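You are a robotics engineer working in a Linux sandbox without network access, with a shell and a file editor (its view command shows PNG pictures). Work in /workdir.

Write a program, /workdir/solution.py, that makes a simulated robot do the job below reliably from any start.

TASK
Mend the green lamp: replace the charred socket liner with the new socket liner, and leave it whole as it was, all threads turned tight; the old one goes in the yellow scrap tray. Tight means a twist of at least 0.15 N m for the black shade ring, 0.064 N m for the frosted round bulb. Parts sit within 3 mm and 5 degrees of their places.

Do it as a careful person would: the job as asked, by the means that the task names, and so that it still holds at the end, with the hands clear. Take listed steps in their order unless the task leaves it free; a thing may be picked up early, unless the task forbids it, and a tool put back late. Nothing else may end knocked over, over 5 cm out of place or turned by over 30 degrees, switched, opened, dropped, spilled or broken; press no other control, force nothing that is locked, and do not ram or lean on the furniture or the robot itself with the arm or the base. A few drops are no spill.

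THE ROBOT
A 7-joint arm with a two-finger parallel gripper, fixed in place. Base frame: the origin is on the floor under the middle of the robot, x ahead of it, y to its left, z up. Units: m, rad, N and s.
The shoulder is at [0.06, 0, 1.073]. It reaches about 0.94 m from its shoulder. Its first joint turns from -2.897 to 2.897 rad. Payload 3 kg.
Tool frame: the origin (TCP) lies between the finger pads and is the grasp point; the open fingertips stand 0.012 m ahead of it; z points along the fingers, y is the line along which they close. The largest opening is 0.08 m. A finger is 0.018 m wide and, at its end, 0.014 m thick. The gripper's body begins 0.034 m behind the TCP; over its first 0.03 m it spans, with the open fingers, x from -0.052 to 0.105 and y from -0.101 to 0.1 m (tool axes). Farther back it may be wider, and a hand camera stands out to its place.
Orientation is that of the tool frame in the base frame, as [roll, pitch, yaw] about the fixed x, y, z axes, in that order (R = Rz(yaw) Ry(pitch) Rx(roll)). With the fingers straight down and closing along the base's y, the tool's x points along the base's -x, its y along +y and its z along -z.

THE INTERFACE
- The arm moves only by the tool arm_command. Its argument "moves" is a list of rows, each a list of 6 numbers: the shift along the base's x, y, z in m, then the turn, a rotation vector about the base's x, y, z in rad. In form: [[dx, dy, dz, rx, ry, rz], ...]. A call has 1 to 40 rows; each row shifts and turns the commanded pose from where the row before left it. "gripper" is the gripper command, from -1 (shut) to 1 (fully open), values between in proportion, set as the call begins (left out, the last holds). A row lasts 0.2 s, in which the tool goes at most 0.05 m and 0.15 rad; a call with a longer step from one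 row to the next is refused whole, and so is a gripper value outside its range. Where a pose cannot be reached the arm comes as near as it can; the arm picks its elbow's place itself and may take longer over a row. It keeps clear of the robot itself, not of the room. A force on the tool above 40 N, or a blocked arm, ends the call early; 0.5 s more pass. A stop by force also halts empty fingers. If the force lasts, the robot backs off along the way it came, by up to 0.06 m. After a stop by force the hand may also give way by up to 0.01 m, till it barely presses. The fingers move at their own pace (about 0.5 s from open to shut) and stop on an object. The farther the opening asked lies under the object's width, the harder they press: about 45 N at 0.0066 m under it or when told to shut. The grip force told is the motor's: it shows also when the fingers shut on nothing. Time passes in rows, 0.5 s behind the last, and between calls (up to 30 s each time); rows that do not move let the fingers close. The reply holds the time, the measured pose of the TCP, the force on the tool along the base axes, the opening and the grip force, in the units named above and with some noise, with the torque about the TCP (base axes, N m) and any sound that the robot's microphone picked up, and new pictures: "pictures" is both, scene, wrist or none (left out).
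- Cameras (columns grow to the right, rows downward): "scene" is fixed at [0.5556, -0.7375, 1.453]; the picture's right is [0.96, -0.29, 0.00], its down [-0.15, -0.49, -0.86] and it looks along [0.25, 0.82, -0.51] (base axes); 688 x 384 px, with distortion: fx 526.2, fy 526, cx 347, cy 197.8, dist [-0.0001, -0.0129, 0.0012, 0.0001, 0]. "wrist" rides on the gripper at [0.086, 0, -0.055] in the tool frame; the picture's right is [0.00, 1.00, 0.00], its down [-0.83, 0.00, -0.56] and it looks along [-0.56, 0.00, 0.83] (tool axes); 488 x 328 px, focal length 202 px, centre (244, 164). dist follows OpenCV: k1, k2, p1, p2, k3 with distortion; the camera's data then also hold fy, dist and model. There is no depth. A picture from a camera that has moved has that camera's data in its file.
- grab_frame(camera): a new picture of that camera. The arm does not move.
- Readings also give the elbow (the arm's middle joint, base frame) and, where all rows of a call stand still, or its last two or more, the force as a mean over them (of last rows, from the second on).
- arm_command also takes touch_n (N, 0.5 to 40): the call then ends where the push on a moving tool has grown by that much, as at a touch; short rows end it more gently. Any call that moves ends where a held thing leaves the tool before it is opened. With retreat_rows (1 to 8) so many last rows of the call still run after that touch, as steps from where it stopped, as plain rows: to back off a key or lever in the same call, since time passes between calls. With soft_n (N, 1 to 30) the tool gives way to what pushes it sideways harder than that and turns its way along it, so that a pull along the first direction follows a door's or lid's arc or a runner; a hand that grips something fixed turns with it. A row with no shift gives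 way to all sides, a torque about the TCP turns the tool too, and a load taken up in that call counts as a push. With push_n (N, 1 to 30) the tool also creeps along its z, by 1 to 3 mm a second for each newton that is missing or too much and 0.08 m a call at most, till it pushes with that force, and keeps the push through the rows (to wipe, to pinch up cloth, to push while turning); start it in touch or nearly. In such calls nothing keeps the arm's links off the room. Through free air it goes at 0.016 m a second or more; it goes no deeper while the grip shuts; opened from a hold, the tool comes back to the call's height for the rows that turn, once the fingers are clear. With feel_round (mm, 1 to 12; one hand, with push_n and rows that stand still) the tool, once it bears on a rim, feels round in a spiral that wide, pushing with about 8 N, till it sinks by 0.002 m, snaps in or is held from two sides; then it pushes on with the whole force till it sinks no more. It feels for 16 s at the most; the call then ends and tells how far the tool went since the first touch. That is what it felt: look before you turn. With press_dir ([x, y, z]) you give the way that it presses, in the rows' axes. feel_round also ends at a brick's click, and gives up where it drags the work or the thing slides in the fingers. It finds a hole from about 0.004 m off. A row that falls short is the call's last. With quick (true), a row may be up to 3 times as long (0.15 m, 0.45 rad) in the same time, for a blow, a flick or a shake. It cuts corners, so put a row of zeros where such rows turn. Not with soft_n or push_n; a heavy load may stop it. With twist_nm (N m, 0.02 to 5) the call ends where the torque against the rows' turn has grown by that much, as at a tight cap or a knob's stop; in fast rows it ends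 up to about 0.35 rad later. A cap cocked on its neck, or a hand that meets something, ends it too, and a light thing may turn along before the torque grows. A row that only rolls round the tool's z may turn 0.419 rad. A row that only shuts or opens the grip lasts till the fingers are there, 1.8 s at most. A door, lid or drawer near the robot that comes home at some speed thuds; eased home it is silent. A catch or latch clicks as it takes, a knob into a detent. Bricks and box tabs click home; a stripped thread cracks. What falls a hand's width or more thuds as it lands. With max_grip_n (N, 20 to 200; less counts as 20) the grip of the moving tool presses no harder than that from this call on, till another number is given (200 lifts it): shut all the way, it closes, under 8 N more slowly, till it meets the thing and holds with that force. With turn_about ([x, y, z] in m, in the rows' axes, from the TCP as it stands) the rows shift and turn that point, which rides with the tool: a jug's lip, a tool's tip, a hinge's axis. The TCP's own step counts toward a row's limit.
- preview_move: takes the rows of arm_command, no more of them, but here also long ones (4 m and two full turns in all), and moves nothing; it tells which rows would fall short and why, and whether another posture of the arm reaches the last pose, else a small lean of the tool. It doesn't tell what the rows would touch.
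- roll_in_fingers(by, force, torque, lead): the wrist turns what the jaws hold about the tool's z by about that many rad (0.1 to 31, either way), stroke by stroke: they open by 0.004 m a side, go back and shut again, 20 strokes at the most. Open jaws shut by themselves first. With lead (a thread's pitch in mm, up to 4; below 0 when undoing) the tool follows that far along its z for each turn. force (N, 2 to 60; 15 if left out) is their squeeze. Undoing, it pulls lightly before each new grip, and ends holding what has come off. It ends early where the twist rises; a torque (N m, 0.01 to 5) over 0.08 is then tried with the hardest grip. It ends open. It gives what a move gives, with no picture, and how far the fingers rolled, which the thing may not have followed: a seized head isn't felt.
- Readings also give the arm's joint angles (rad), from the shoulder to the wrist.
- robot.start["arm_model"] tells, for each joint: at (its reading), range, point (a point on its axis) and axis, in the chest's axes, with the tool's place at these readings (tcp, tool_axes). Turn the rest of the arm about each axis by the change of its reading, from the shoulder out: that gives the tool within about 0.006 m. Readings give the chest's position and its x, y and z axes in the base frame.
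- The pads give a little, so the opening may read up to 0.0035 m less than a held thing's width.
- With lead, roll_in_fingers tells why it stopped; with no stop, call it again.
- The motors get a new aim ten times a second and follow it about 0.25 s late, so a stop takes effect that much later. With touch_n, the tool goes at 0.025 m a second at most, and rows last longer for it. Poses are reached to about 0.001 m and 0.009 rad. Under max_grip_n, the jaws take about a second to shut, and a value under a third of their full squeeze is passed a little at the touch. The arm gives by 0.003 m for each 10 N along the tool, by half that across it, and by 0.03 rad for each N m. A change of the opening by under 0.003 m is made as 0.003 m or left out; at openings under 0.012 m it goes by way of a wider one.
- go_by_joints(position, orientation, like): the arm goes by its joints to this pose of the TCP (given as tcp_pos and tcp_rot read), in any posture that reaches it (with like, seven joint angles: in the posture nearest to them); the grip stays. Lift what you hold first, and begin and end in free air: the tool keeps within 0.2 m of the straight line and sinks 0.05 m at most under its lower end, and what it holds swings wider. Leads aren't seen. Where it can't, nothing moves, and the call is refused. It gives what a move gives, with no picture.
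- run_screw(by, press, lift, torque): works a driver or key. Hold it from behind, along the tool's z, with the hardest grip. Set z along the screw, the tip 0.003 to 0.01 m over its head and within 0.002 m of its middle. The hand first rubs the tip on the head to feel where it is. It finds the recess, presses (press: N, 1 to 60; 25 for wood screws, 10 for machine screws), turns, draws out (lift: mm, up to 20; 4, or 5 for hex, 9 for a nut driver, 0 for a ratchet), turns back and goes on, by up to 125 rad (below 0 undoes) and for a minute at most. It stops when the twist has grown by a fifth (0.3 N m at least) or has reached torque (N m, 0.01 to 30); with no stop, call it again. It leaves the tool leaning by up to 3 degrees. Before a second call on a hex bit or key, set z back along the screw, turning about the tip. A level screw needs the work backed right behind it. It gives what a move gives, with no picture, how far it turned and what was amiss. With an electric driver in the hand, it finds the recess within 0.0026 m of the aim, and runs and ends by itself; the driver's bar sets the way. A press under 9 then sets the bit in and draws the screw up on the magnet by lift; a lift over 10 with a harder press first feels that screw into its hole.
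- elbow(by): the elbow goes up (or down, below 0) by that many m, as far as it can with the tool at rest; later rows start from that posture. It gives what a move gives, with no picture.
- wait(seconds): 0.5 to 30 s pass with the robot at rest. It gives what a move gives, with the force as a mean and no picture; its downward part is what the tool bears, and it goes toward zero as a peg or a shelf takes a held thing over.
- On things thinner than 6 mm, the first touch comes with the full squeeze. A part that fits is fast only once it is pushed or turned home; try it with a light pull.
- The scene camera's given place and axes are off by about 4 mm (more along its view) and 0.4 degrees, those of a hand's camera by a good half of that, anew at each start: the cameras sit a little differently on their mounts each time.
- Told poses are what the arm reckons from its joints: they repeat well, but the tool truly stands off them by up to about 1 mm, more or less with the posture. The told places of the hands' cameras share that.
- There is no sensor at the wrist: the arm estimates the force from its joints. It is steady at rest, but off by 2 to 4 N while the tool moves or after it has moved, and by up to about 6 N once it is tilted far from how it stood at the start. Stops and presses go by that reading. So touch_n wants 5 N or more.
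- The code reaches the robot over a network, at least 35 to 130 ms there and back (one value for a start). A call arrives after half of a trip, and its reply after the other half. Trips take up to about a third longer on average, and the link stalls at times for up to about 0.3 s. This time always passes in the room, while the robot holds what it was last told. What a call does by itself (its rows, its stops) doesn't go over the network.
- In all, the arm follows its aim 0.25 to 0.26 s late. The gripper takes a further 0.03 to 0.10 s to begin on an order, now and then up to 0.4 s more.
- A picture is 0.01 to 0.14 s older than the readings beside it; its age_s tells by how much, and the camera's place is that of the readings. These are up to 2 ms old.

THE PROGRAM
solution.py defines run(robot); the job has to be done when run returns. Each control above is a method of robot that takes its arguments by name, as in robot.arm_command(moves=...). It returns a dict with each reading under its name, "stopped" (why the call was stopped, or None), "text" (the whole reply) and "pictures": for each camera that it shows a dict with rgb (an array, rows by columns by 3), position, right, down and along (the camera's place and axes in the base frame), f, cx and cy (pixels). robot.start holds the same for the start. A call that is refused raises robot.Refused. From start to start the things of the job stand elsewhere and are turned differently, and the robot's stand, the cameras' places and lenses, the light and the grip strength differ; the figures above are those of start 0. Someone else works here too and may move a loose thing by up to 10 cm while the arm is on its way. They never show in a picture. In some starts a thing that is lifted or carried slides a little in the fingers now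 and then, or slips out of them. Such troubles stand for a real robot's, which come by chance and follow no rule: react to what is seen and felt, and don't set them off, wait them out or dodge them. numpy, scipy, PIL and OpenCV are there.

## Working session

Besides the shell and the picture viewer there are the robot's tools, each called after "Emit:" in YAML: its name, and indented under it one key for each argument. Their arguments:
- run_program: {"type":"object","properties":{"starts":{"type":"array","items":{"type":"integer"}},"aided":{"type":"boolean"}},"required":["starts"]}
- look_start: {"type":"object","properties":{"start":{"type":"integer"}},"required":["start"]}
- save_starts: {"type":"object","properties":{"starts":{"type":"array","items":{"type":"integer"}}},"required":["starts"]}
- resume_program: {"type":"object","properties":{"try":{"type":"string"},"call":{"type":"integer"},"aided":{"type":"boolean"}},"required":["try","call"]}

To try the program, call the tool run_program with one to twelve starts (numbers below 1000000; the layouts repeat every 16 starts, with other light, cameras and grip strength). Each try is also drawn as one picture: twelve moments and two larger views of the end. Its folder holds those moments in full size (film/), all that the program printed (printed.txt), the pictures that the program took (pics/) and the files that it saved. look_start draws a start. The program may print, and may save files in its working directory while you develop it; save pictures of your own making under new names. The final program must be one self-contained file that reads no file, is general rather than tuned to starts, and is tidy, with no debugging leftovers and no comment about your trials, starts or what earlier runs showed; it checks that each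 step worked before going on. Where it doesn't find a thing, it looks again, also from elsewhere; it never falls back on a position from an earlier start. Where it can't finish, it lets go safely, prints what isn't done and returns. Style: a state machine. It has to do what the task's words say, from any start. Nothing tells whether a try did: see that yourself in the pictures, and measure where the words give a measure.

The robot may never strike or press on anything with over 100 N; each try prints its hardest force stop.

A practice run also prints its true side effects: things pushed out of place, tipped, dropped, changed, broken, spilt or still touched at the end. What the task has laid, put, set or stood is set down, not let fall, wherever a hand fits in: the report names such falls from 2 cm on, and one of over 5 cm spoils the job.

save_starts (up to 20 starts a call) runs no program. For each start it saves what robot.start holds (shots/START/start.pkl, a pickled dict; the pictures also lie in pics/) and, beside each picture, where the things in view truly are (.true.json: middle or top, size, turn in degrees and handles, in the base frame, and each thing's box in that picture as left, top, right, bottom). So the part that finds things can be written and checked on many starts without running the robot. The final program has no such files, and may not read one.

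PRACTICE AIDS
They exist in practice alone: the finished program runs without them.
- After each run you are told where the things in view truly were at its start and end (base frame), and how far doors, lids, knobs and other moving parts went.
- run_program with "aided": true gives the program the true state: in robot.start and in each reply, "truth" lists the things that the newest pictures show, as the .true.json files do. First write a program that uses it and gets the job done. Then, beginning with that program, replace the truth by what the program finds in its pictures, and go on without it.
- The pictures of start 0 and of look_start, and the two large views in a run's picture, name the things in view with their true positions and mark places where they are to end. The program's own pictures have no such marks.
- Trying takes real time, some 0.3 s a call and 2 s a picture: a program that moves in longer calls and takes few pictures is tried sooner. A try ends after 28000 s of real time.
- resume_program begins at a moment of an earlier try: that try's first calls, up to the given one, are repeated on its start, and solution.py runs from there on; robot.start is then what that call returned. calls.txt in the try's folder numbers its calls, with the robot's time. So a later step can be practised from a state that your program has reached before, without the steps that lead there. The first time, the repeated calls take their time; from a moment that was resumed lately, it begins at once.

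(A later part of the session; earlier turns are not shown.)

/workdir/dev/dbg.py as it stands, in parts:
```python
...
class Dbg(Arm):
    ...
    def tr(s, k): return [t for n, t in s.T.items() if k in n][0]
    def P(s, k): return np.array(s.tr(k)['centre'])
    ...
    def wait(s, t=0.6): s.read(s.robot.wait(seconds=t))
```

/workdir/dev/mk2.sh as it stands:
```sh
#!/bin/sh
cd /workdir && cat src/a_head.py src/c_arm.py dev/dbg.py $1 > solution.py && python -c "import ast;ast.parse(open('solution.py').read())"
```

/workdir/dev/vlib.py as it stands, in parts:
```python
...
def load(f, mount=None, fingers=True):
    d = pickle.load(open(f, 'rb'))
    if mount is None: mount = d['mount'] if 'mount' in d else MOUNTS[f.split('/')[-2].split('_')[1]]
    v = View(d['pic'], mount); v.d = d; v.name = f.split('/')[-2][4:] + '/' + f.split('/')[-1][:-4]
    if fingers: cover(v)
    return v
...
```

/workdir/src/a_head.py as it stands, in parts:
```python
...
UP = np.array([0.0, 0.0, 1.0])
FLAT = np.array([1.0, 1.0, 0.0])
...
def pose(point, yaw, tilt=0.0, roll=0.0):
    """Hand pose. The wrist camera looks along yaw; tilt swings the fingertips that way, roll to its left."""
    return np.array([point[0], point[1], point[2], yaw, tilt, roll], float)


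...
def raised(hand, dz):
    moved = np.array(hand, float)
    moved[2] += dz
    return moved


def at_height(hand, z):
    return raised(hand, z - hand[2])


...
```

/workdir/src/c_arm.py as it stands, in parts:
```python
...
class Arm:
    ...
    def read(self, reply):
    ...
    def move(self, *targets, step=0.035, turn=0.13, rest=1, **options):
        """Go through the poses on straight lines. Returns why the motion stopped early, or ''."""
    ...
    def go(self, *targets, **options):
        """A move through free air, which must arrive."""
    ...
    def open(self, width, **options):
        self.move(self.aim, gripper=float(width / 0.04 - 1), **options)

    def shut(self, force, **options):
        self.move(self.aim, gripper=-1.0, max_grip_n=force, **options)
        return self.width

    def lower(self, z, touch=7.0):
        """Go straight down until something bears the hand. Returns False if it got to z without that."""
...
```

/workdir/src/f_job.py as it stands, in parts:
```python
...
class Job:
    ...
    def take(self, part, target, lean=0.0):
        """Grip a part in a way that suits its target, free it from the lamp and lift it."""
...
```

View /workdir/dev/v.png

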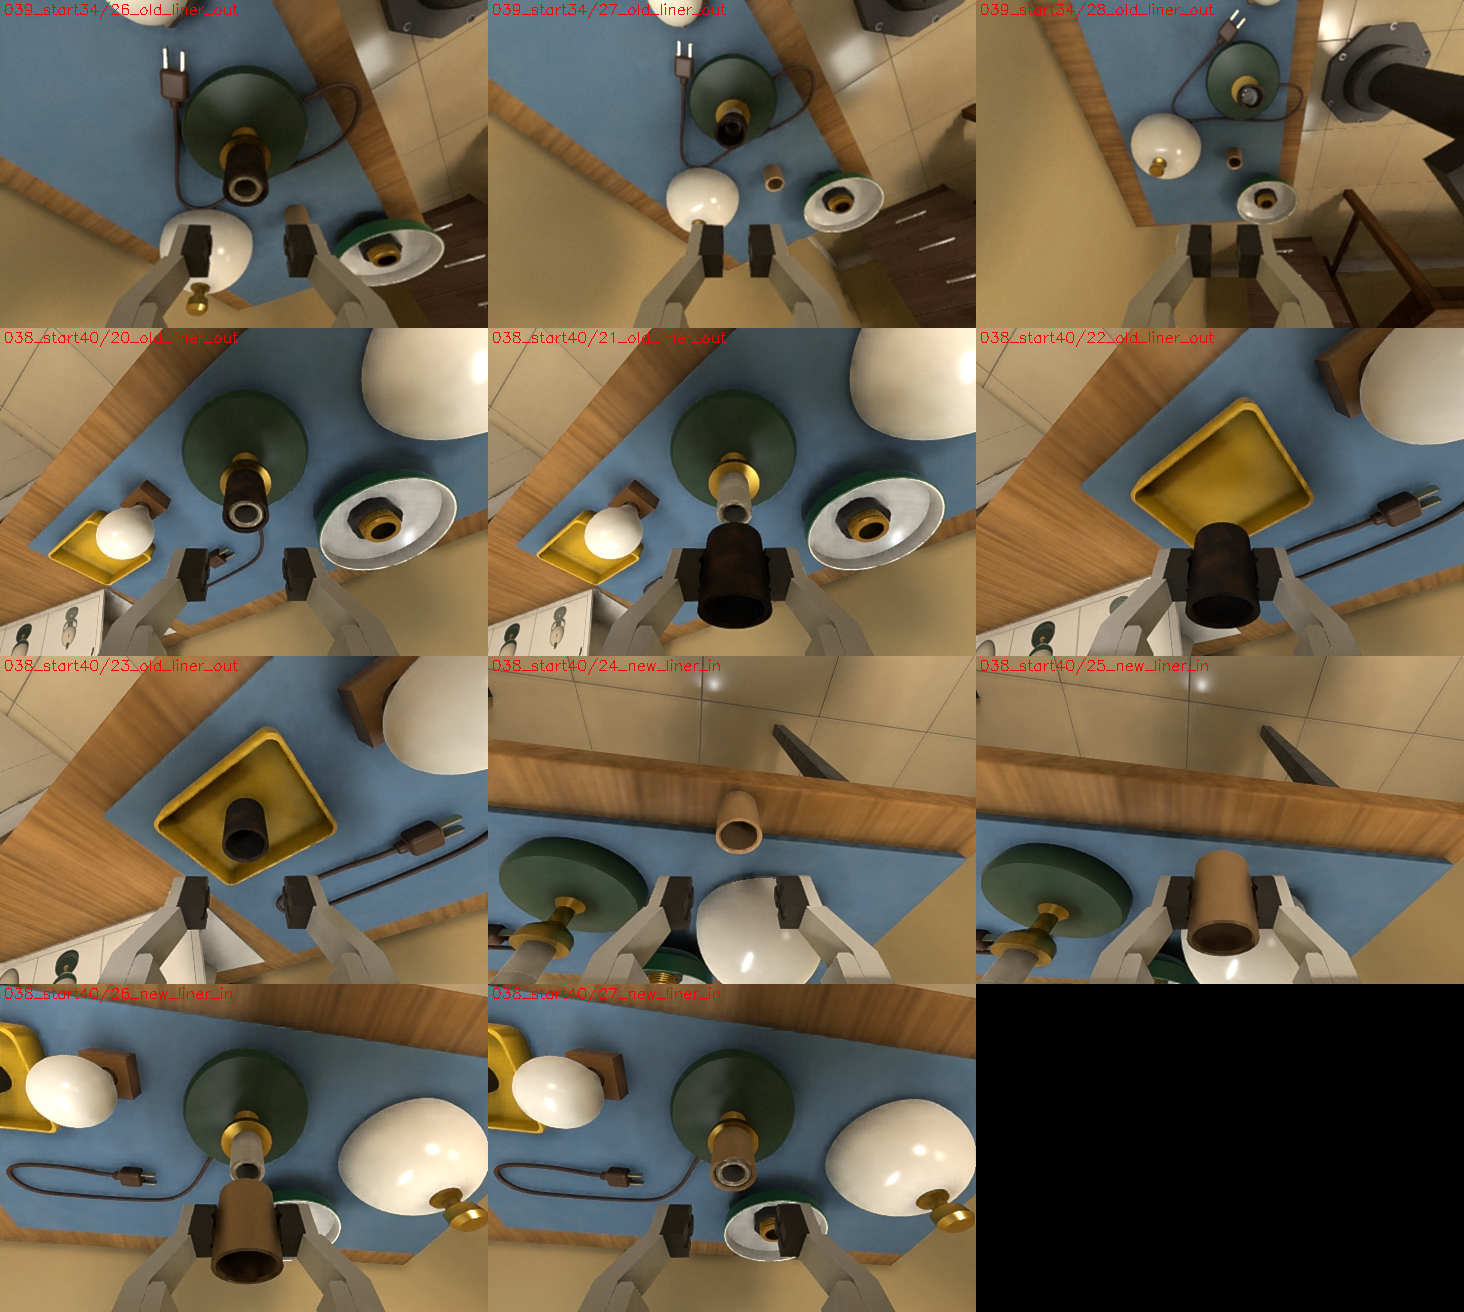

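```bash
cd /workdir; grep -n "OLD_LINER_OUT" -A30 runs/038_start44/log.txt | cut -c1-200 | head -50; python - <<'EOF'
import pickle,glob
d=pickle.load(open('/workdir/runs/039_start34/27_old_liner_out.pkl','rb'))
for k,v in d['truth'].items(): print(k, {a:b for a,b in v.items() if a not in ('box',)})
EOF
```

```text
50:  192 OLD_LINER_OUT #68
51-  197   look 20 #70 [0.744, 0.403, 0.882, 0.004, 0.297, -0.002] w 0.0357
52-  197     review charred liner | err base [-1.1, 0.2, 0.4] old [-1.1, 0.2, 0.4]
53-  205   look 21 #75 [0.742, 0.404, 0.882, 0.006, 0.297, -0.004] w 0.0275 grip [ 5.7 -0.1 19.5] [-0.302 -0.002 -0.953]
54-  205     review None | err base [-1.1, 0.2, 0.4] old [0.4, -0.5, 0.6]
55-  209   look 22 #77 [0.887, 0.238, 0.83, -0.128, 0.414, 0.046] w 0.0275 grip [ 7.9 -0.1 18.1] [-0.357 -0.002 -0.934]
56-  209     review scrap tray | err base [-1.1, 0.2, 0.4] old [0.4, 0.1, 3.4] tilt 7
57-  214       #79 arm_ [0.8904, 0.2414, 0.7777] -3.14 w 0.0275 F [-3.0, -1.3, 1.3] Mz 0.0 stopped in row 13: the force on the tool changed by as much as w
58-  215       #80 arm_ [0.8904, 0.2416, 0.7776] -3.14 w 0.0275 F [-3.9, -1.6, 0.8] Mz -0.05 stopped in row 2: the force on the tool changed by as much as wa
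59-  217   look 23 #83 [0.891, 0.241, 0.832, 0.002, 0.442, 0.023] w 0.0357
60-  217       match charred liner 0.96 [ 2.4  0.1 -2.5] lean 0.003
61-  217     review charred liner | err base [-1.1, 0.2, 0.4] old [0.4, -1.0, 0.4]
62-  217 NEW_LINER_IN #83
63-  222   look 24 #85 [0.559, 0.533, 0.829, 0.919, 0.199, 0.0] w 0.0397
64-  222     review new liner | err base [-1.1, 0.2, 0.4] new [-0.2, -0.6, 0.9]
65-  230   look 25 #90 [0.558, 0.532, 0.828, 0.919, 0.199, 0.0] w 0.0281 grip [ 3.5  0.3 21.7] [-0.204 -0.011 -0.979]
66-  230     review None | err base [-1.1, 0.2, 0.4] new [0.3, 0.5, 0.5] tilt 1
67-  233   look 26 #92 [0.741, 0.403, 0.882, 0.919, 0.199, -0.002] w 0.0281 grip [ 3.7  0.4 21.4] [-0.216 -0.014 -0.976]
68-  233     review lamp | err base [0.0, -0.4, 0.4] new [0.7, 0.4, 0.3] tilt 1
69-  238       #94 arm_ [0.7422, 0.4024, 0.8443] -2.223 w 0.0283 F [-2.4, -2.2, 0.1] Mz -0.01 stopped in row 10: the force on the tool changed by as much as w
70-  239       #95 arm_ [0.7423, 0.4026, 0.8274] -2.223 w 0.0286 F [-2.3, -1.1, 1.6] Mz 0.1 stopped in row 5: the force on the tool changed by as much as wa
71-  240       #96 arm_ [0.7423, 0.4026, 0.8272] -2.223 w 0.0286 F [-2.0, -0.3, 0.7] Mz 0.0 stopped in row 2: the force on the tool changed by as much as wa
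72-  243   look 27 #99 [0.742, 0.402, 0.882, 0.919, 0.218, -0.004] w 0.0405
73-  243     review new liner | err base [0.0, -0.4, 0.4] new [0.1, -0.7, 1.2]
74-  243 SHADE_ON #99
75-  247   look 28 #102 [0.556, 0.636, 0.837, 0.915, 0.098, -0.004] w 0.0605
76-  247     review shade | err base [0.0, -0.4, 0.4] shade [0.7, 0.2, 0.2]
77-  252       #104 arm_ [0.5577, 0.6364, 0.7805] -2.227 w 0.0605 F [-5.0, -1.3, 2.6] Mz 0.0 stopped in row 13: the force on the tool changed by as much as w
78-  253       #105 arm_ [0.5576, 0.6364, 0.7804] -2.227 w 0.0605 F [-4.5, -1.1, 1.1] Mz 0.06 stopped in row 2: the force on the tool changed by as much as wa
79-  258   look 29 #109 [0.557, 0.636, 0.835, 0.915, 0.098, -0.004] w 0.0487 grip [ 3.8 -0.1 28.4] [-0.099 -0.006 -0.995]
80-  258     review None | err base [0.0, -0.4, 0.4] shade [0.2, -0.4, 0.8]
new socket liner {'name': 'new socket liner', 'centre': [0.557, 0.474, 0.768], 'size': [0.029, 0.029, 0.035], 'yaw': -68.0, 'tilt': 0, 'foot_top_z': [0.751, 0.786]}
green enamel shade {'name': 'green enamel shade', 'centre': [0.437, 0.504, 0.777], 'size': [0.126, 0.126, 0.028], 'yaw': 158.0, 'tilt': 0, 'foot_top_z': [0.763, 0.791]}
opal lamp dome {'name': 'opal lamp dome', 'centre': [0.665, 0.539, 0.798], 'size': [0.124, 0.124, 0.095], 'yaw': -63.0, 'tilt': 0, 'foot_top_z': [0.751, 0.846]}
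green lamp base {'name': 'green lamp base', 'centre': [0.636, 0.368, 0.795], 'size': [0.116, 0.116, 0.088], 'yaw': 158.0, 'tilt': 0, 'foot_top_z': [0.751, 0.839]}
lamp repair board {'name': 'lamp repair board', 'centre': [0.682, 0.428, 0.754], 'size': [0.64, 0.3, 0.029], 'yaw': -45.0, 'tilt': 0, 'foot_top_z': [0.74, 0.769]}
yellow scrap tray {'name': 'yellow scrap tray', 'centre': [0.784, 0.206, 0.762], 'size': [0.1, 0.084, 0.022], 'yaw': -45.0, 'tilt': 0, 'foot_top_z': [0.751, 0.773]}
brown lamp plug {'name': 'brown lamp plug', 'centre': [0.699, 0.325, 0.758], 'size': [0.022, 0.015, 0.039], 'yaw': 178.0, 'tilt': 90, 'foot_top_z': [0.751, 0.766]}
brass socket shell {'name': 'brass socket shell', 'centre': [0.437, 0.504, 0.77], 'size': [0.046, 0.046, 0.039], 'yaw': 158.0, 'tilt': 0, 'foot_top_z': [0.751, 0.79]}
black shade ring {'name': 'black shade ring', 'centre': [0.437, 0.504, 0.772], 'size': [0.05, 0.05, 0.013], 'yaw': 158.0, 'tilt': 0, 'foot_top_z': [0.766, 0.779]}
frosted round bulb {'name': 'frosted round bulb', 'centre': [0.698, 0.269, 0.789], 'size': [0.045, 0.045, 0.076], 'yaw': -15.0, 'tilt': 0, 'foot_top_z': [0.751, 0.826]}
charred socket liner {'name': 'charred socket liner', 'centre': [0.638, 0.365, 0.846], 'size': [0.029, 0.029, 0.035], 'yaw': 152.0, 'tilt': 14, 'foot_top_z': [0.824, 0.868]}
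```

```bash
cd /workdir; grep -n "OLD_LINER_OUT" -A3 runs/038_start40/log.txt | cut -c1-200; grep "mount" runs/038_start40/log.txt
cat > dev/e29.py <<'EOF'
MOUNT = pickle.load(open('/workdir/runs/038_start40/20_old_liner_out.pkl', 'rb'))['mount']
def run(robot):
    a = Dbg(robot); a.wait(); rng = np.random.default_rng(1); N = [0]
    def snap(tag):
        r = robot.grab_frame(camera='wrist'); a.take(r); N[0] += 1
        pickle.dump(dict(pic=r['pictures']['wrist'], truth=dict(a.T), at=a.at, w=a.width, tag=tag, mount=MOUNT), open('%02d_%s.pkl' % (N[0], tag), 'wb'))
    snap('first'); L = a.P('base') * FLAT + 0.751 * UP; yaw = a.aim[3]
    def views(tag):
        for dy in (0.0, rng.uniform(-1.5, 1.5)):
            a.go(pose(L + 0.164 * UP, yaw + dy)); snap(tag)
        a.go(pose(L + 0.164 * UP, yaw))
    def drops(key, n):
        for k in range(n):
            t = a.tr(key); p = a.P(key)
            if p[2] < 0.8 and t['tilt'] > 30: return
            a.go(pose(p * FLAT + (0.751 + 0.164) * UP, yaw), gripper=0.05 / 0.04 - 1); a.go(pose(p + 0.035 * UP, yaw)); a.lower(p[2] + 0.004); a.shut(20)
            a.go(at_height(a.aim, 0.751 + 0.164))
            dz = rng.uniform(0.035, 0.05); off = rng.normal(0, 0.0012, 2)
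            h = pose(L + (0.076 + dz) * UP + np.r_[off, 0], yaw); a.go(at_height(h, a.aim[2])); a.move(h, step=0.01)
            a.move(h, raised(h, 0.02), step=0.015, gripper=0.036 / 0.04 - 1); a.move(at_height(h, 0.751 + 0.164), rest=6)
            views(key); print(key, k, 'dz', round(dz, 3), off.round(4), '->', ((a.P(key) - L) * 1000).round(), a.tr(key)['tilt'])
    drops('charred', 8)
    p = a.P('charred')
    if p[2] > 0.8:
        a.go(pose(p * FLAT + (0.751 + 0.164) * UP, yaw), gripper=0.05 / 0.04 - 1); a.go(pose(p + 0.035 * UP, yaw)); a.lower(p[2] + 0.004); a.shut(20)
        a.go(at_height(a.aim, 0.751 + 0.164)); a.go(pose(L + 0.1 * U + 0.07 * V + 0.164 * UP, yaw)); a.go(pose(L + 0.1 * U + 0.07 * V + 0.07 * UP, yaw, 0.6)); a.open(0.04); a.go(pose(L + 0.1 * U + 0.07 * V + 0.164 * UP, yaw), rest=5); snap('lying')
    views('bare'); views('bare')
    drops('new', 8)
    for u in (-0.13, 0.05, 0.2):
        for v, dy in ((-0.065, 0.0), (0.035, 1.5), (0.035, -1.5)):
            a.go(pose(L + u * U + v * V + 0.29 * UP, np.pi / 4 + dy)); snap('stand')
    print(a.tr('charred'), a.tr('new'))
EOF
sh dev/mk2.sh dev/e29.py
```

```text
54:  196 OLD_LINER_OUT #69
55-  200   look 20 #71 [0.601, 0.332, 0.88, 0.131, 0.0, 0.0] w 0.0362
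56-  200     review charred liner | err base [-0.8, 0.4, -1.4] old [-0.8, 0.4, -1.4]
57-  208   look 21 #76 [0.601, 0.332, 0.881, 0.133, -0.0, -0.002] w 0.0283 grip [-0.4  0.2 21.9] [-0.001 -0.002 -1.   ]
   20   mount [-0.7  2.1  4.1 -1.6 -0.1 -0.1] lamp [0.6008 0.3323 0.7496] | scrap tray [ 0.219 -0.009  0.75 ] | bulb block [ 0.115 -0.024  0.749] | new liner [-0.126 -0.098  0.747]
```

Emit:
resume_program:
  try: "038_start40"
  call: 71
  aided: true

```text
start 40: the program crashed; ended at 377 s after 139 calls; force stops 1, the hardest at 40 N; side effects: none; picture: runs/043_start40/film.png
truly, at the start (base frame, m): new socket liner middle [0.442, 0.359, 0.757], turned -72.0 degrees; green enamel shade middle [0.601, 0.332, 0.831], turned -45.0 degrees; opal lamp dome middle [0.601, 0.332, 0.886], turned -45.0 degrees; yellow scrap tray top [0.748, 0.171, 0.755], turned 45.0 degrees
truly, at the end (base frame, m): new socket liner middle [0.442, 0.359, 0.757], turned -72.0 degrees; green enamel shade middle [0.647, 0.476, 0.777], turned -45.0 degrees; opal lamp dome middle [0.499, 0.468, 0.798], turned -45.0 degrees; brass socket shell middle [0.647, 0.476, 0.77], turned -45.0 degrees; black shade ring middle [0.647, 0.476, 0.772], turned -44.0 degrees; green lamp base middle [0.601, 0.332, 0.795], turned -45.0 degrees; lamp repair board middle [0.647, 0.392, 0.754], turned -45.0 degrees
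charred 0 dz 0.043 [0.001  0.0004] -> [ 0.  0. 71.] 0
charred 1 dz 0.04 [ 0.0005 -0.0006] -> [ 0.  0. 71.] 0
charred 2 dz 0.043 [0.0004 0.    ] -> [-1.  0. 71.] 0
charred 3 dz 0.04 [-0.0002 -0.0006] -> [ 0.  1. 71.] 0
charred 4 dz 0.037 [-0.0004 -0.0009] -> [ 0.  0. 71.] 0
charred 5 dz 0.046 [-0.0003  0.0016] -> [ 0.  1. 71.] 0
charred 6 dz 0.049 [-0.0023 -0.0002] -> [ 0.  0. 71.] 0
charred 7 dz 0.037 [0.0003 0.0025] -> [ 0.  0. 71.] 0
Traceback (most recent call last):
  File "solution.py", line 299, in run
    drops('new', 8)
    ~~~~~^^^^^^^^^^
  File "solution.py", line 287, in drops
    a.go(pose(p * FLAT + (0.751 + 0.164) * UP, yaw), gripper=0.05 / 0.04 - 1); a.go(pose(p + 0.035 * UP, yaw)); a.lower(p[2] + 0.004); a.shut(20)
                                                                                                                ~~~~~~~^^^^^^^^^^^^^^
  File "solution.py", line 204, in lower
    raise Setback("lowering was stopped: " + self.stopped)
<run_path>.Setback: lowering was stopped: stopped in row 7: the force on the tool passed its limit at 40 N (the readings are from after the stop); the commanded pose is now the measured one
```

```bash
cd /workdir; cat runs/043_start40/printed.txt | cut -c1-330 | head -44
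```

```text
charred 0 dz 0.043 [0.001  0.0004] -> [ 0.  0. 71.] 0
charred 1 dz 0.04 [ 0.0005 -0.0006] -> [ 0.  0. 71.] 0
charred 2 dz 0.043 [0.0004 0.    ] -> [-1.  0. 71.] 0
charred 3 dz 0.04 [-0.0002 -0.0006] -> [ 0.  1. 71.] 0
charred 4 dz 0.037 [-0.0004 -0.0009] -> [ 0.  0. 71.] 0
charred 5 dz 0.046 [-0.0003  0.0016] -> [ 0.  1. 71.] 0
charred 6 dz 0.049 [-0.0023 -0.0002] -> [ 0.  0. 71.] 0
charred 7 dz 0.037 [0.0003 0.0025] -> [ 0.  0. 71.] 0
Traceback (most recent call last):
  File "solution.py", line 299, in run
    drops('new', 8)
    ~~~~~^^^^^^^^^^
  File "solution.py", line 287, in drops
    a.go(pose(p * FLAT + (0.751 + 0.164) * UP, yaw), gripper=0.05 / 0.04 - 1); a.go(pose(p + 0.035 * UP, yaw)); a.lower(p[2] + 0.004); a.shut(20)
                                                                                                                ~~~~~~~^^^^^^^^^^^^^^
  File "solution.py", line 204, in lower
    raise Setback("lowering was stopped: " + self.stopped)
<run_path>.Setback: lowering was stopped: stopped in row 7: the force on the tool passed its limit at 40 N (the readings are from after the stop); the commanded pose is now the measured one
```

```bash
cd /workdir; grep -n "DROP old" -A6 runs/039_start33/log.txt | cut -c1-200; ls runs/043_start40/*.pkl | wc -l
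cat > dev/e30.py <<'EOF'
MOUNT = pickle.load(open('/workdir/runs/039_start34/27_old_liner_out.pkl', 'rb'))['mount']
def run(robot):
    a = Dbg(robot); a.wait(); rng = np.random.default_rng(2); N = [0]
    def snap(tag):
        r = robot.grab_frame(camera='wrist'); a.take(r); N[0] += 1
        pickle.dump(dict(pic=r['pictures']['wrist'], truth=dict(a.T), at=a.at, w=a.width, tag=tag, mount=MOUNT), open('%02d_%s.pkl' % (N[0], tag), 'wb'))
    snap('first'); L = a.P('base') * FLAT + 0.751 * UP; yaw = a.aim[3]
    def views(tag, dys):
        for dy in dys:
            a.go(pose(L + 0.164 * UP, yaw + dy)); snap(tag)
        a.go(pose(L + 0.164 * UP, yaw))
    a.open(0.04); views('perched', (-2.0, -1.0, 0, 1.0, 1.8))
    def pick(key):
        p = a.P(key)
        a.go(pose(p * FLAT + (0.751 + 0.164) * UP, yaw), gripper=0.05 / 0.04 - 1); a.go(pose(p + 0.035 * UP, yaw)); a.lower(p[2] + 0.004); a.shut(20)
        a.go(at_height(a.aim, 0.751 + 0.164))
    def drops(key, n):
        for k in range(n):
            t = a.tr(key); p = a.P(key)
            if p[2] < 0.8 and t['tilt'] > 30: return
            pick(key); snap('held'); print('  held', ((a.P(key) - a.at[:3]) * 1000).round(), a.tr(key)['tilt'], a.width)
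            dz = rng.uniform(0.05, 0.056); off = rng.normal(0, 0.002, 2)
            h = pose(L + (0.076 + dz) * UP + np.r_[off, 0], yaw); a.go(at_height(h, a.aim[2])); a.move(h, step=0.01)
            a.move(h, raised(h, 0.02), step=0.015, gripper=0.036 / 0.04 - 1); a.move(at_height(h, 0.751 + 0.164), rest=6)
            views(key, (0.0, rng.uniform(-1.5, 1.5))); print(key, k, 'dz', round(dz, 3), off.round(4), '->', ((a.P(key) - L) * 1000).round(), a.tr(key)['tilt'])
    drops('charred', 6)
    if a.P('charred')[2] > 0.8:
        pick('charred'); a.go(pose(L + 0.13 * U + 0.09 * V + 0.164 * UP, yaw)); a.go(pose(L + 0.13 * U + 0.09 * V + 0.07 * UP, yaw, -0.7)); a.open(0.04); a.go(pose(L + 0.13 * U + 0.09 * V + 0.164 * UP, yaw), rest=5); snap('lying')
    views('bare', (-1.5, 0, 1.5))
    drops('new', 8)
    if a.P('new')[2] > 0.8:
        pick('new'); a.go(pose(L - 0.11 * U - 0.03 * V + 0.164 * UP, yaw)); a.go(pose(L - 0.11 * U - 0.03 * V + 0.12 * UP, yaw, -0.7)); a.open(0.04); a.go(pose(L - 0.11 * U - 0.03 * V + 0.164 * UP, yaw), rest=5); snap('lying')
    for u in (-0.13, 0.05, 0.2):
        for v, dy in ((-0.065, 0.0), (0.035, 1.5), (0.035, -1.5)):
            a.go(pose(L + u * U + v * V + 0.29 * UP, np.pi / 4 + dy)); snap('stand')
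    print(a.tr('charred'), a.tr('new'))
EOF
sh dev/mk2.sh dev/e30.py
```

```text
121:  437 DROP old_liner_out dz 30 off [0.3 1.2] moved [ 0.  0. -1.] tilt 0 #239
122:  449 DROP old_liner_out dz 40 off [-0.   0.2] moved [1. 0. 0.] tilt 0 #248
123:  461 DROP old_liner_out dz 54 off [-0.8  0.8] moved [-3.  2. 24.] tilt 15 #257
124-  464   SETBACK emulated slip
125-  465       #259 wait [0.5947, 0.3292, 0.916] -3.011 w 0.0 F [0.5, -1.5, 0.3] Mz -0.23 
126-  468   look 36 #262 [0.594, 0.329, 0.971, 0.131, -0.004, -0.001] w 0.0122
127-  468   SEARCH charred liner [0.595 0.329 0.894]
128-  468       match charred liner 0.33 [-1.   0.2 11.2] lean 0.001
129-  472   look 37 #264 [0.547, 0.294, 1.04, 0.787, 0.005, 0.004] w 0.0122
22
```

Emit:
resume_program:
  try: "039_start34"
  call: 195
  aided: true

```text
start 34: the program crashed; ended at 553 s after 114 calls; force stops 0; side effects: lp burnt is still touched; picture: runs/044_start34/film.png
truly, at the start (base frame, m): new socket liner middle [0.566, 0.47, 0.768], turned -62.0 degrees; green enamel shade middle [0.636, 0.368, 0.831], turned -45.0 degrees; opal lamp dome middle [0.636, 0.368, 0.886], turned -45.0 degrees; yellow scrap tray top [0.784, 0.206, 0.755], turned 45.0 degrees
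truly, at the end (base frame, m): new socket liner middle [0.557, 0.474, 0.768], turned -68.0 degrees; green enamel shade middle [0.437, 0.505, 0.777], turned 166.0 degrees; opal lamp dome middle [0.665, 0.539, 0.798], turned -63.0 degrees; brass socket shell middle [0.437, 0.505, 0.77], turned 166.0 degrees; black shade ring middle [0.437, 0.505, 0.772], turned 166.0 degrees; frosted round bulb middle [0.699, 0.269, 0.789], turned -2.0 degrees; charred socket liner middle [0.788, 0.338, 0.904], turned 140.0 degrees; yellow scrap tray top [0.784, 0.206, 0.755], turned 45.0 degrees; brown lamp plug middle [0.699, 0.325, 0.758], turned 178.0 degrees; yellow scrap tray middle [0.784, 0.206, 0.762], turned -45.0 degrees; green lamp base middle [0.636, 0.368, 0.795], turned 158.0 degrees; lamp repair board middle [0.682, 0.428, 0.754], turned -45.0 degrees; brown lamp cord middle [0.627, 0.401, 0.754]; lamp leaflet middle [1.119, 0.059, 0.873], turned -59.0 degrees
  held [ 0.  1. -4.] 1 0.0281
charred 0 dz 0.052 [-0.001  -0.0008] -> [ 0.  0. 71.] 0
  held [ 0.  1. -4.] 0 0.0281
charred 1 dz 0.054 [ 0.0023 -0.0007] -> [ 0.  1. 71.] 0
  held [-0. -0. -4.] 0 0.0281
charred 2 dz 0.052 [-0.0011  0.002 ] -> [ 0.  1. 71.] 0
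  held [-0. -0. -4.] 1 0.0284
charred 3 dz 0.053 [-0.0016  0.0009] -> [ 0.  1. 71.] 0
  held [-0. -1. -3.] 1 0.0284
charred 4 dz 0.056 [-0.0012  0.0003] -> [-1.  0. 71.] 0
  held [-0. -1. -4.] 0 0.0281
charred 5 dz 0.052 [0.0004 0.0007] -> [ 0.  1. 71.] 0
Traceback (most recent call last):
  File "solution.py", line 299, in run
    pick('charred'); a.go(pose(L + 0.13 * U + 0.09 * V + 0.164 * UP, yaw)); a.go(pose(L + 0.13 * U + 0.09 * V + 0.07 * UP, yaw, -0.7)); a.open(0.04); a.go(pose(L + 0.13 * U + 0.09 * V + 0.164 * UP, yaw), rest=5); snap('lying')
                                                                            ~~~~^^^^^^^^^^^^^^^^^^^^^^^^^^^^^^^^^^^^^^^^^^^^^^^^^^^^^^
  File "solution.py", line 190, in go
    raise Setback("the arm does not reach its aim")
<run_path>.Setback: the arm does not reach its aim
```

```bash
cd /workdir; cat runs/044_start34/printed.txt | cut -c1-330 | head -44
```

```text
  held [ 0.  1. -4.] 1 0.0281
charred 0 dz 0.052 [-0.001  -0.0008] -> [ 0.  0. 71.] 0
  held [ 0.  1. -4.] 0 0.0281
charred 1 dz 0.054 [ 0.0023 -0.0007] -> [ 0.  1. 71.] 0
  held [-0. -0. -4.] 0 0.0281
charred 2 dz 0.052 [-0.0011  0.002 ] -> [ 0.  1. 71.] 0
  held [-0. -0. -4.] 1 0.0284
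charred 3 dz 0.053 [-0.0016  0.0009] -> [ 0.  1. 71.] 0
  held [-0. -1. -3.] 1 0.0284
charred 4 dz 0.056 [-0.0012  0.0003] -> [-1.  0. 71.] 0
  held [-0. -1. -4.] 0 0.0281
charred 5 dz 0.052 [0.0004 0.0007] -> [ 0.  1. 71.] 0
Traceback (most recent call last):
  File "solution.py", line 299, in run
    pick('charred'); a.go(pose(L + 0.13 * U + 0.09 * V + 0.164 * UP, yaw)); a.go(pose(L + 0.13 * U + 0.09 * V + 0.07 * UP, yaw, -0.7)); a.open(0.04); a.go(pose(L + 0.13 * U + 0.09 * V + 0.164 * UP, yaw), rest=5); snap('lying')
                                                                            ~~~~^^^^^^^^^^^^^^^^^^^^^^^^^^^^^^^^^^^^^^^^^^^^^^^^^^^^^^
  File "solution.py", line 190, in go
    raise Setback("the arm does not reach its aim")
<run_path>.Setback: the arm does not reach its aim
```

```bash
cd /workdir; tail -3 runs/044_start34/calls.txt; python - <<'EOF'
s=open('/workdir/dev/e30.py').read()
i=s.index("    snap('first')"); j=s.index("    def views")
s=s[:i]+"    snap('first'); L = np.array([0.636, 0.368, 0.751]); yaw = 1.70\n"+s[j:]
s=s.replace("    a.open(0.04); views('perched', (-2.0, -1.0, 0, 1.0, 1.8))\n","")
i=s.index("    drops('charred', 6)"); j=s.index("    views('bare'")
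s=s[:i]+"""    Q = L + 0.1 * U + 0.08 * V
    a.go(pose(Q + 0.164 * UP, 0.4)); a.go(pose(Q + 0.1 * UP, 0.4, 0.9)); a.open(0.04); a.go(pose(Q + 0.164 * UP, 0.4), rest=5); snap('lying'); print(a.tr('charred'))
"""+s[j:]
s=s.replace("drops('new', 8)","drops('new', 3)")
open('/workdir/dev/e30.py','w').write(s)
EOF
sh dev/mk2.sh dev/e30.py
```

```text
307 551.3 s arm_command
308 552.1 s arm_command
309 553.0 s arm_command
```

Emit:
resume_program:
  try: "044_start34"
  call: 306
  aided: true

```text
start 34: the program ran to its end; ended at 672 s after 88 calls; force stops 0; side effects: lp burnt was dropped, not set down; picture: runs/045_start34/film.png
truly, at the start (base frame, m): new socket liner middle [0.566, 0.47, 0.768], turned -62.0 degrees; green enamel shade middle [0.636, 0.368, 0.831], turned -45.0 degrees; opal lamp dome middle [0.636, 0.368, 0.886], turned -45.0 degrees; yellow scrap tray top [0.784, 0.206, 0.755], turned 45.0 degrees
truly, at the end (base frame, m): new socket liner middle [0.535, 0.438, 0.765], turned 9.0 degrees; green enamel shade middle [0.437, 0.505, 0.777], turned 166.0 degrees; opal lamp dome middle [0.665, 0.539, 0.798], turned -63.0 degrees; brass socket shell middle [0.437, 0.505, 0.77], turned 166.0 degrees; black shade ring middle [0.437, 0.505, 0.772], turned 166.0 degrees; frosted round bulb middle [0.699, 0.269, 0.789], turned -2.0 degrees; charred socket liner middle [0.755, 0.351, 0.765], turned 113.0 degrees; yellow scrap tray top [0.784, 0.206, 0.755], turned 45.0 degrees; yellow scrap tray middle [0.784, 0.206, 0.762], turned -45.0 degrees; green lamp base middle [0.636, 0.368, 0.795], turned 158.0 degrees; lamp repair board middle [0.682, 0.428, 0.754], turned -45.0 degrees; brown lamp cord middle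 [0.627, 0.401, 0.754]; lamp leaflet middle [1.119, 0.059, 0.873], turned -59.0 degrees
{'name': 'charred socket liner', 'centre': [0.755, 0.351, 0.765], 'size': [0.029, 0.029, 0.035], 'yaw': 113.0, 'tilt': 90, 'foot_top_z': [0.747, 0.783]}
  held [ 0.  0. -3.] 0 0.0273
new 0 dz 0.052 [-0.001  -0.0008] -> [ 0.  0. 71.] 0
  held [-0.  0. -4.] 1 0.0278
new 1 dz 0.054 [ 0.0023 -0.0007] -> [ 0.  0. 71.] 0
  held [-0. -1. -4.] 0 0.0281
new 2 dz 0.052 [-0.0011  0.002 ] -> [-1.  1. 71.] 0
{'name': 'charred socket liner', 'centre': [0.755, 0.351, 0.765], 'size': [0.029, 0.029, 0.035], 'yaw': 113.0, 'tilt': 90, 'foot_top_z': [0.747, 0.783]} {'name': 'new socket liner', 'centre': [0.535, 0.438, 0.765], 'size': [0.029, 0.029, 0.035], 'yaw': 9.0, 'tilt': 90, 'foot_top_z': [0.747, 0.783]}
```

```bash
cd /workdir; cat runs/045_start34/printed.txt | cut -c1-430 | head -44
```

```text
{'name': 'charred socket liner', 'centre': [0.755, 0.351, 0.765], 'size': [0.029, 0.029, 0.035], 'yaw': 113.0, 'tilt': 90, 'foot_top_z': [0.747, 0.783]}
  held [ 0.  0. -3.] 0 0.0273
new 0 dz 0.052 [-0.001  -0.0008] -> [ 0.  0. 71.] 0
  held [-0.  0. -4.] 1 0.0278
new 1 dz 0.054 [ 0.0023 -0.0007] -> [ 0.  0. 71.] 0
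  held [-0. -1. -4.] 0 0.0281
new 2 dz 0.052 [-0.0011  0.002 ] -> [-1.  1. 71.] 0
{'name': 'charred socket liner', 'centre': [0.755, 0.351, 0.765], 'size': [0.029, 0.029, 0.035], 'yaw': 113.0, 'tilt': 90, 'foot_top_z': [0.747, 0.783]} {'name': 'new socket liner', 'centre': [0.535, 0.438, 0.765], 'size': [0.029, 0.029, 0.035], 'yaw': 9.0, 'tilt': 90, 'foot_top_z': [0.747, 0.783]}
```

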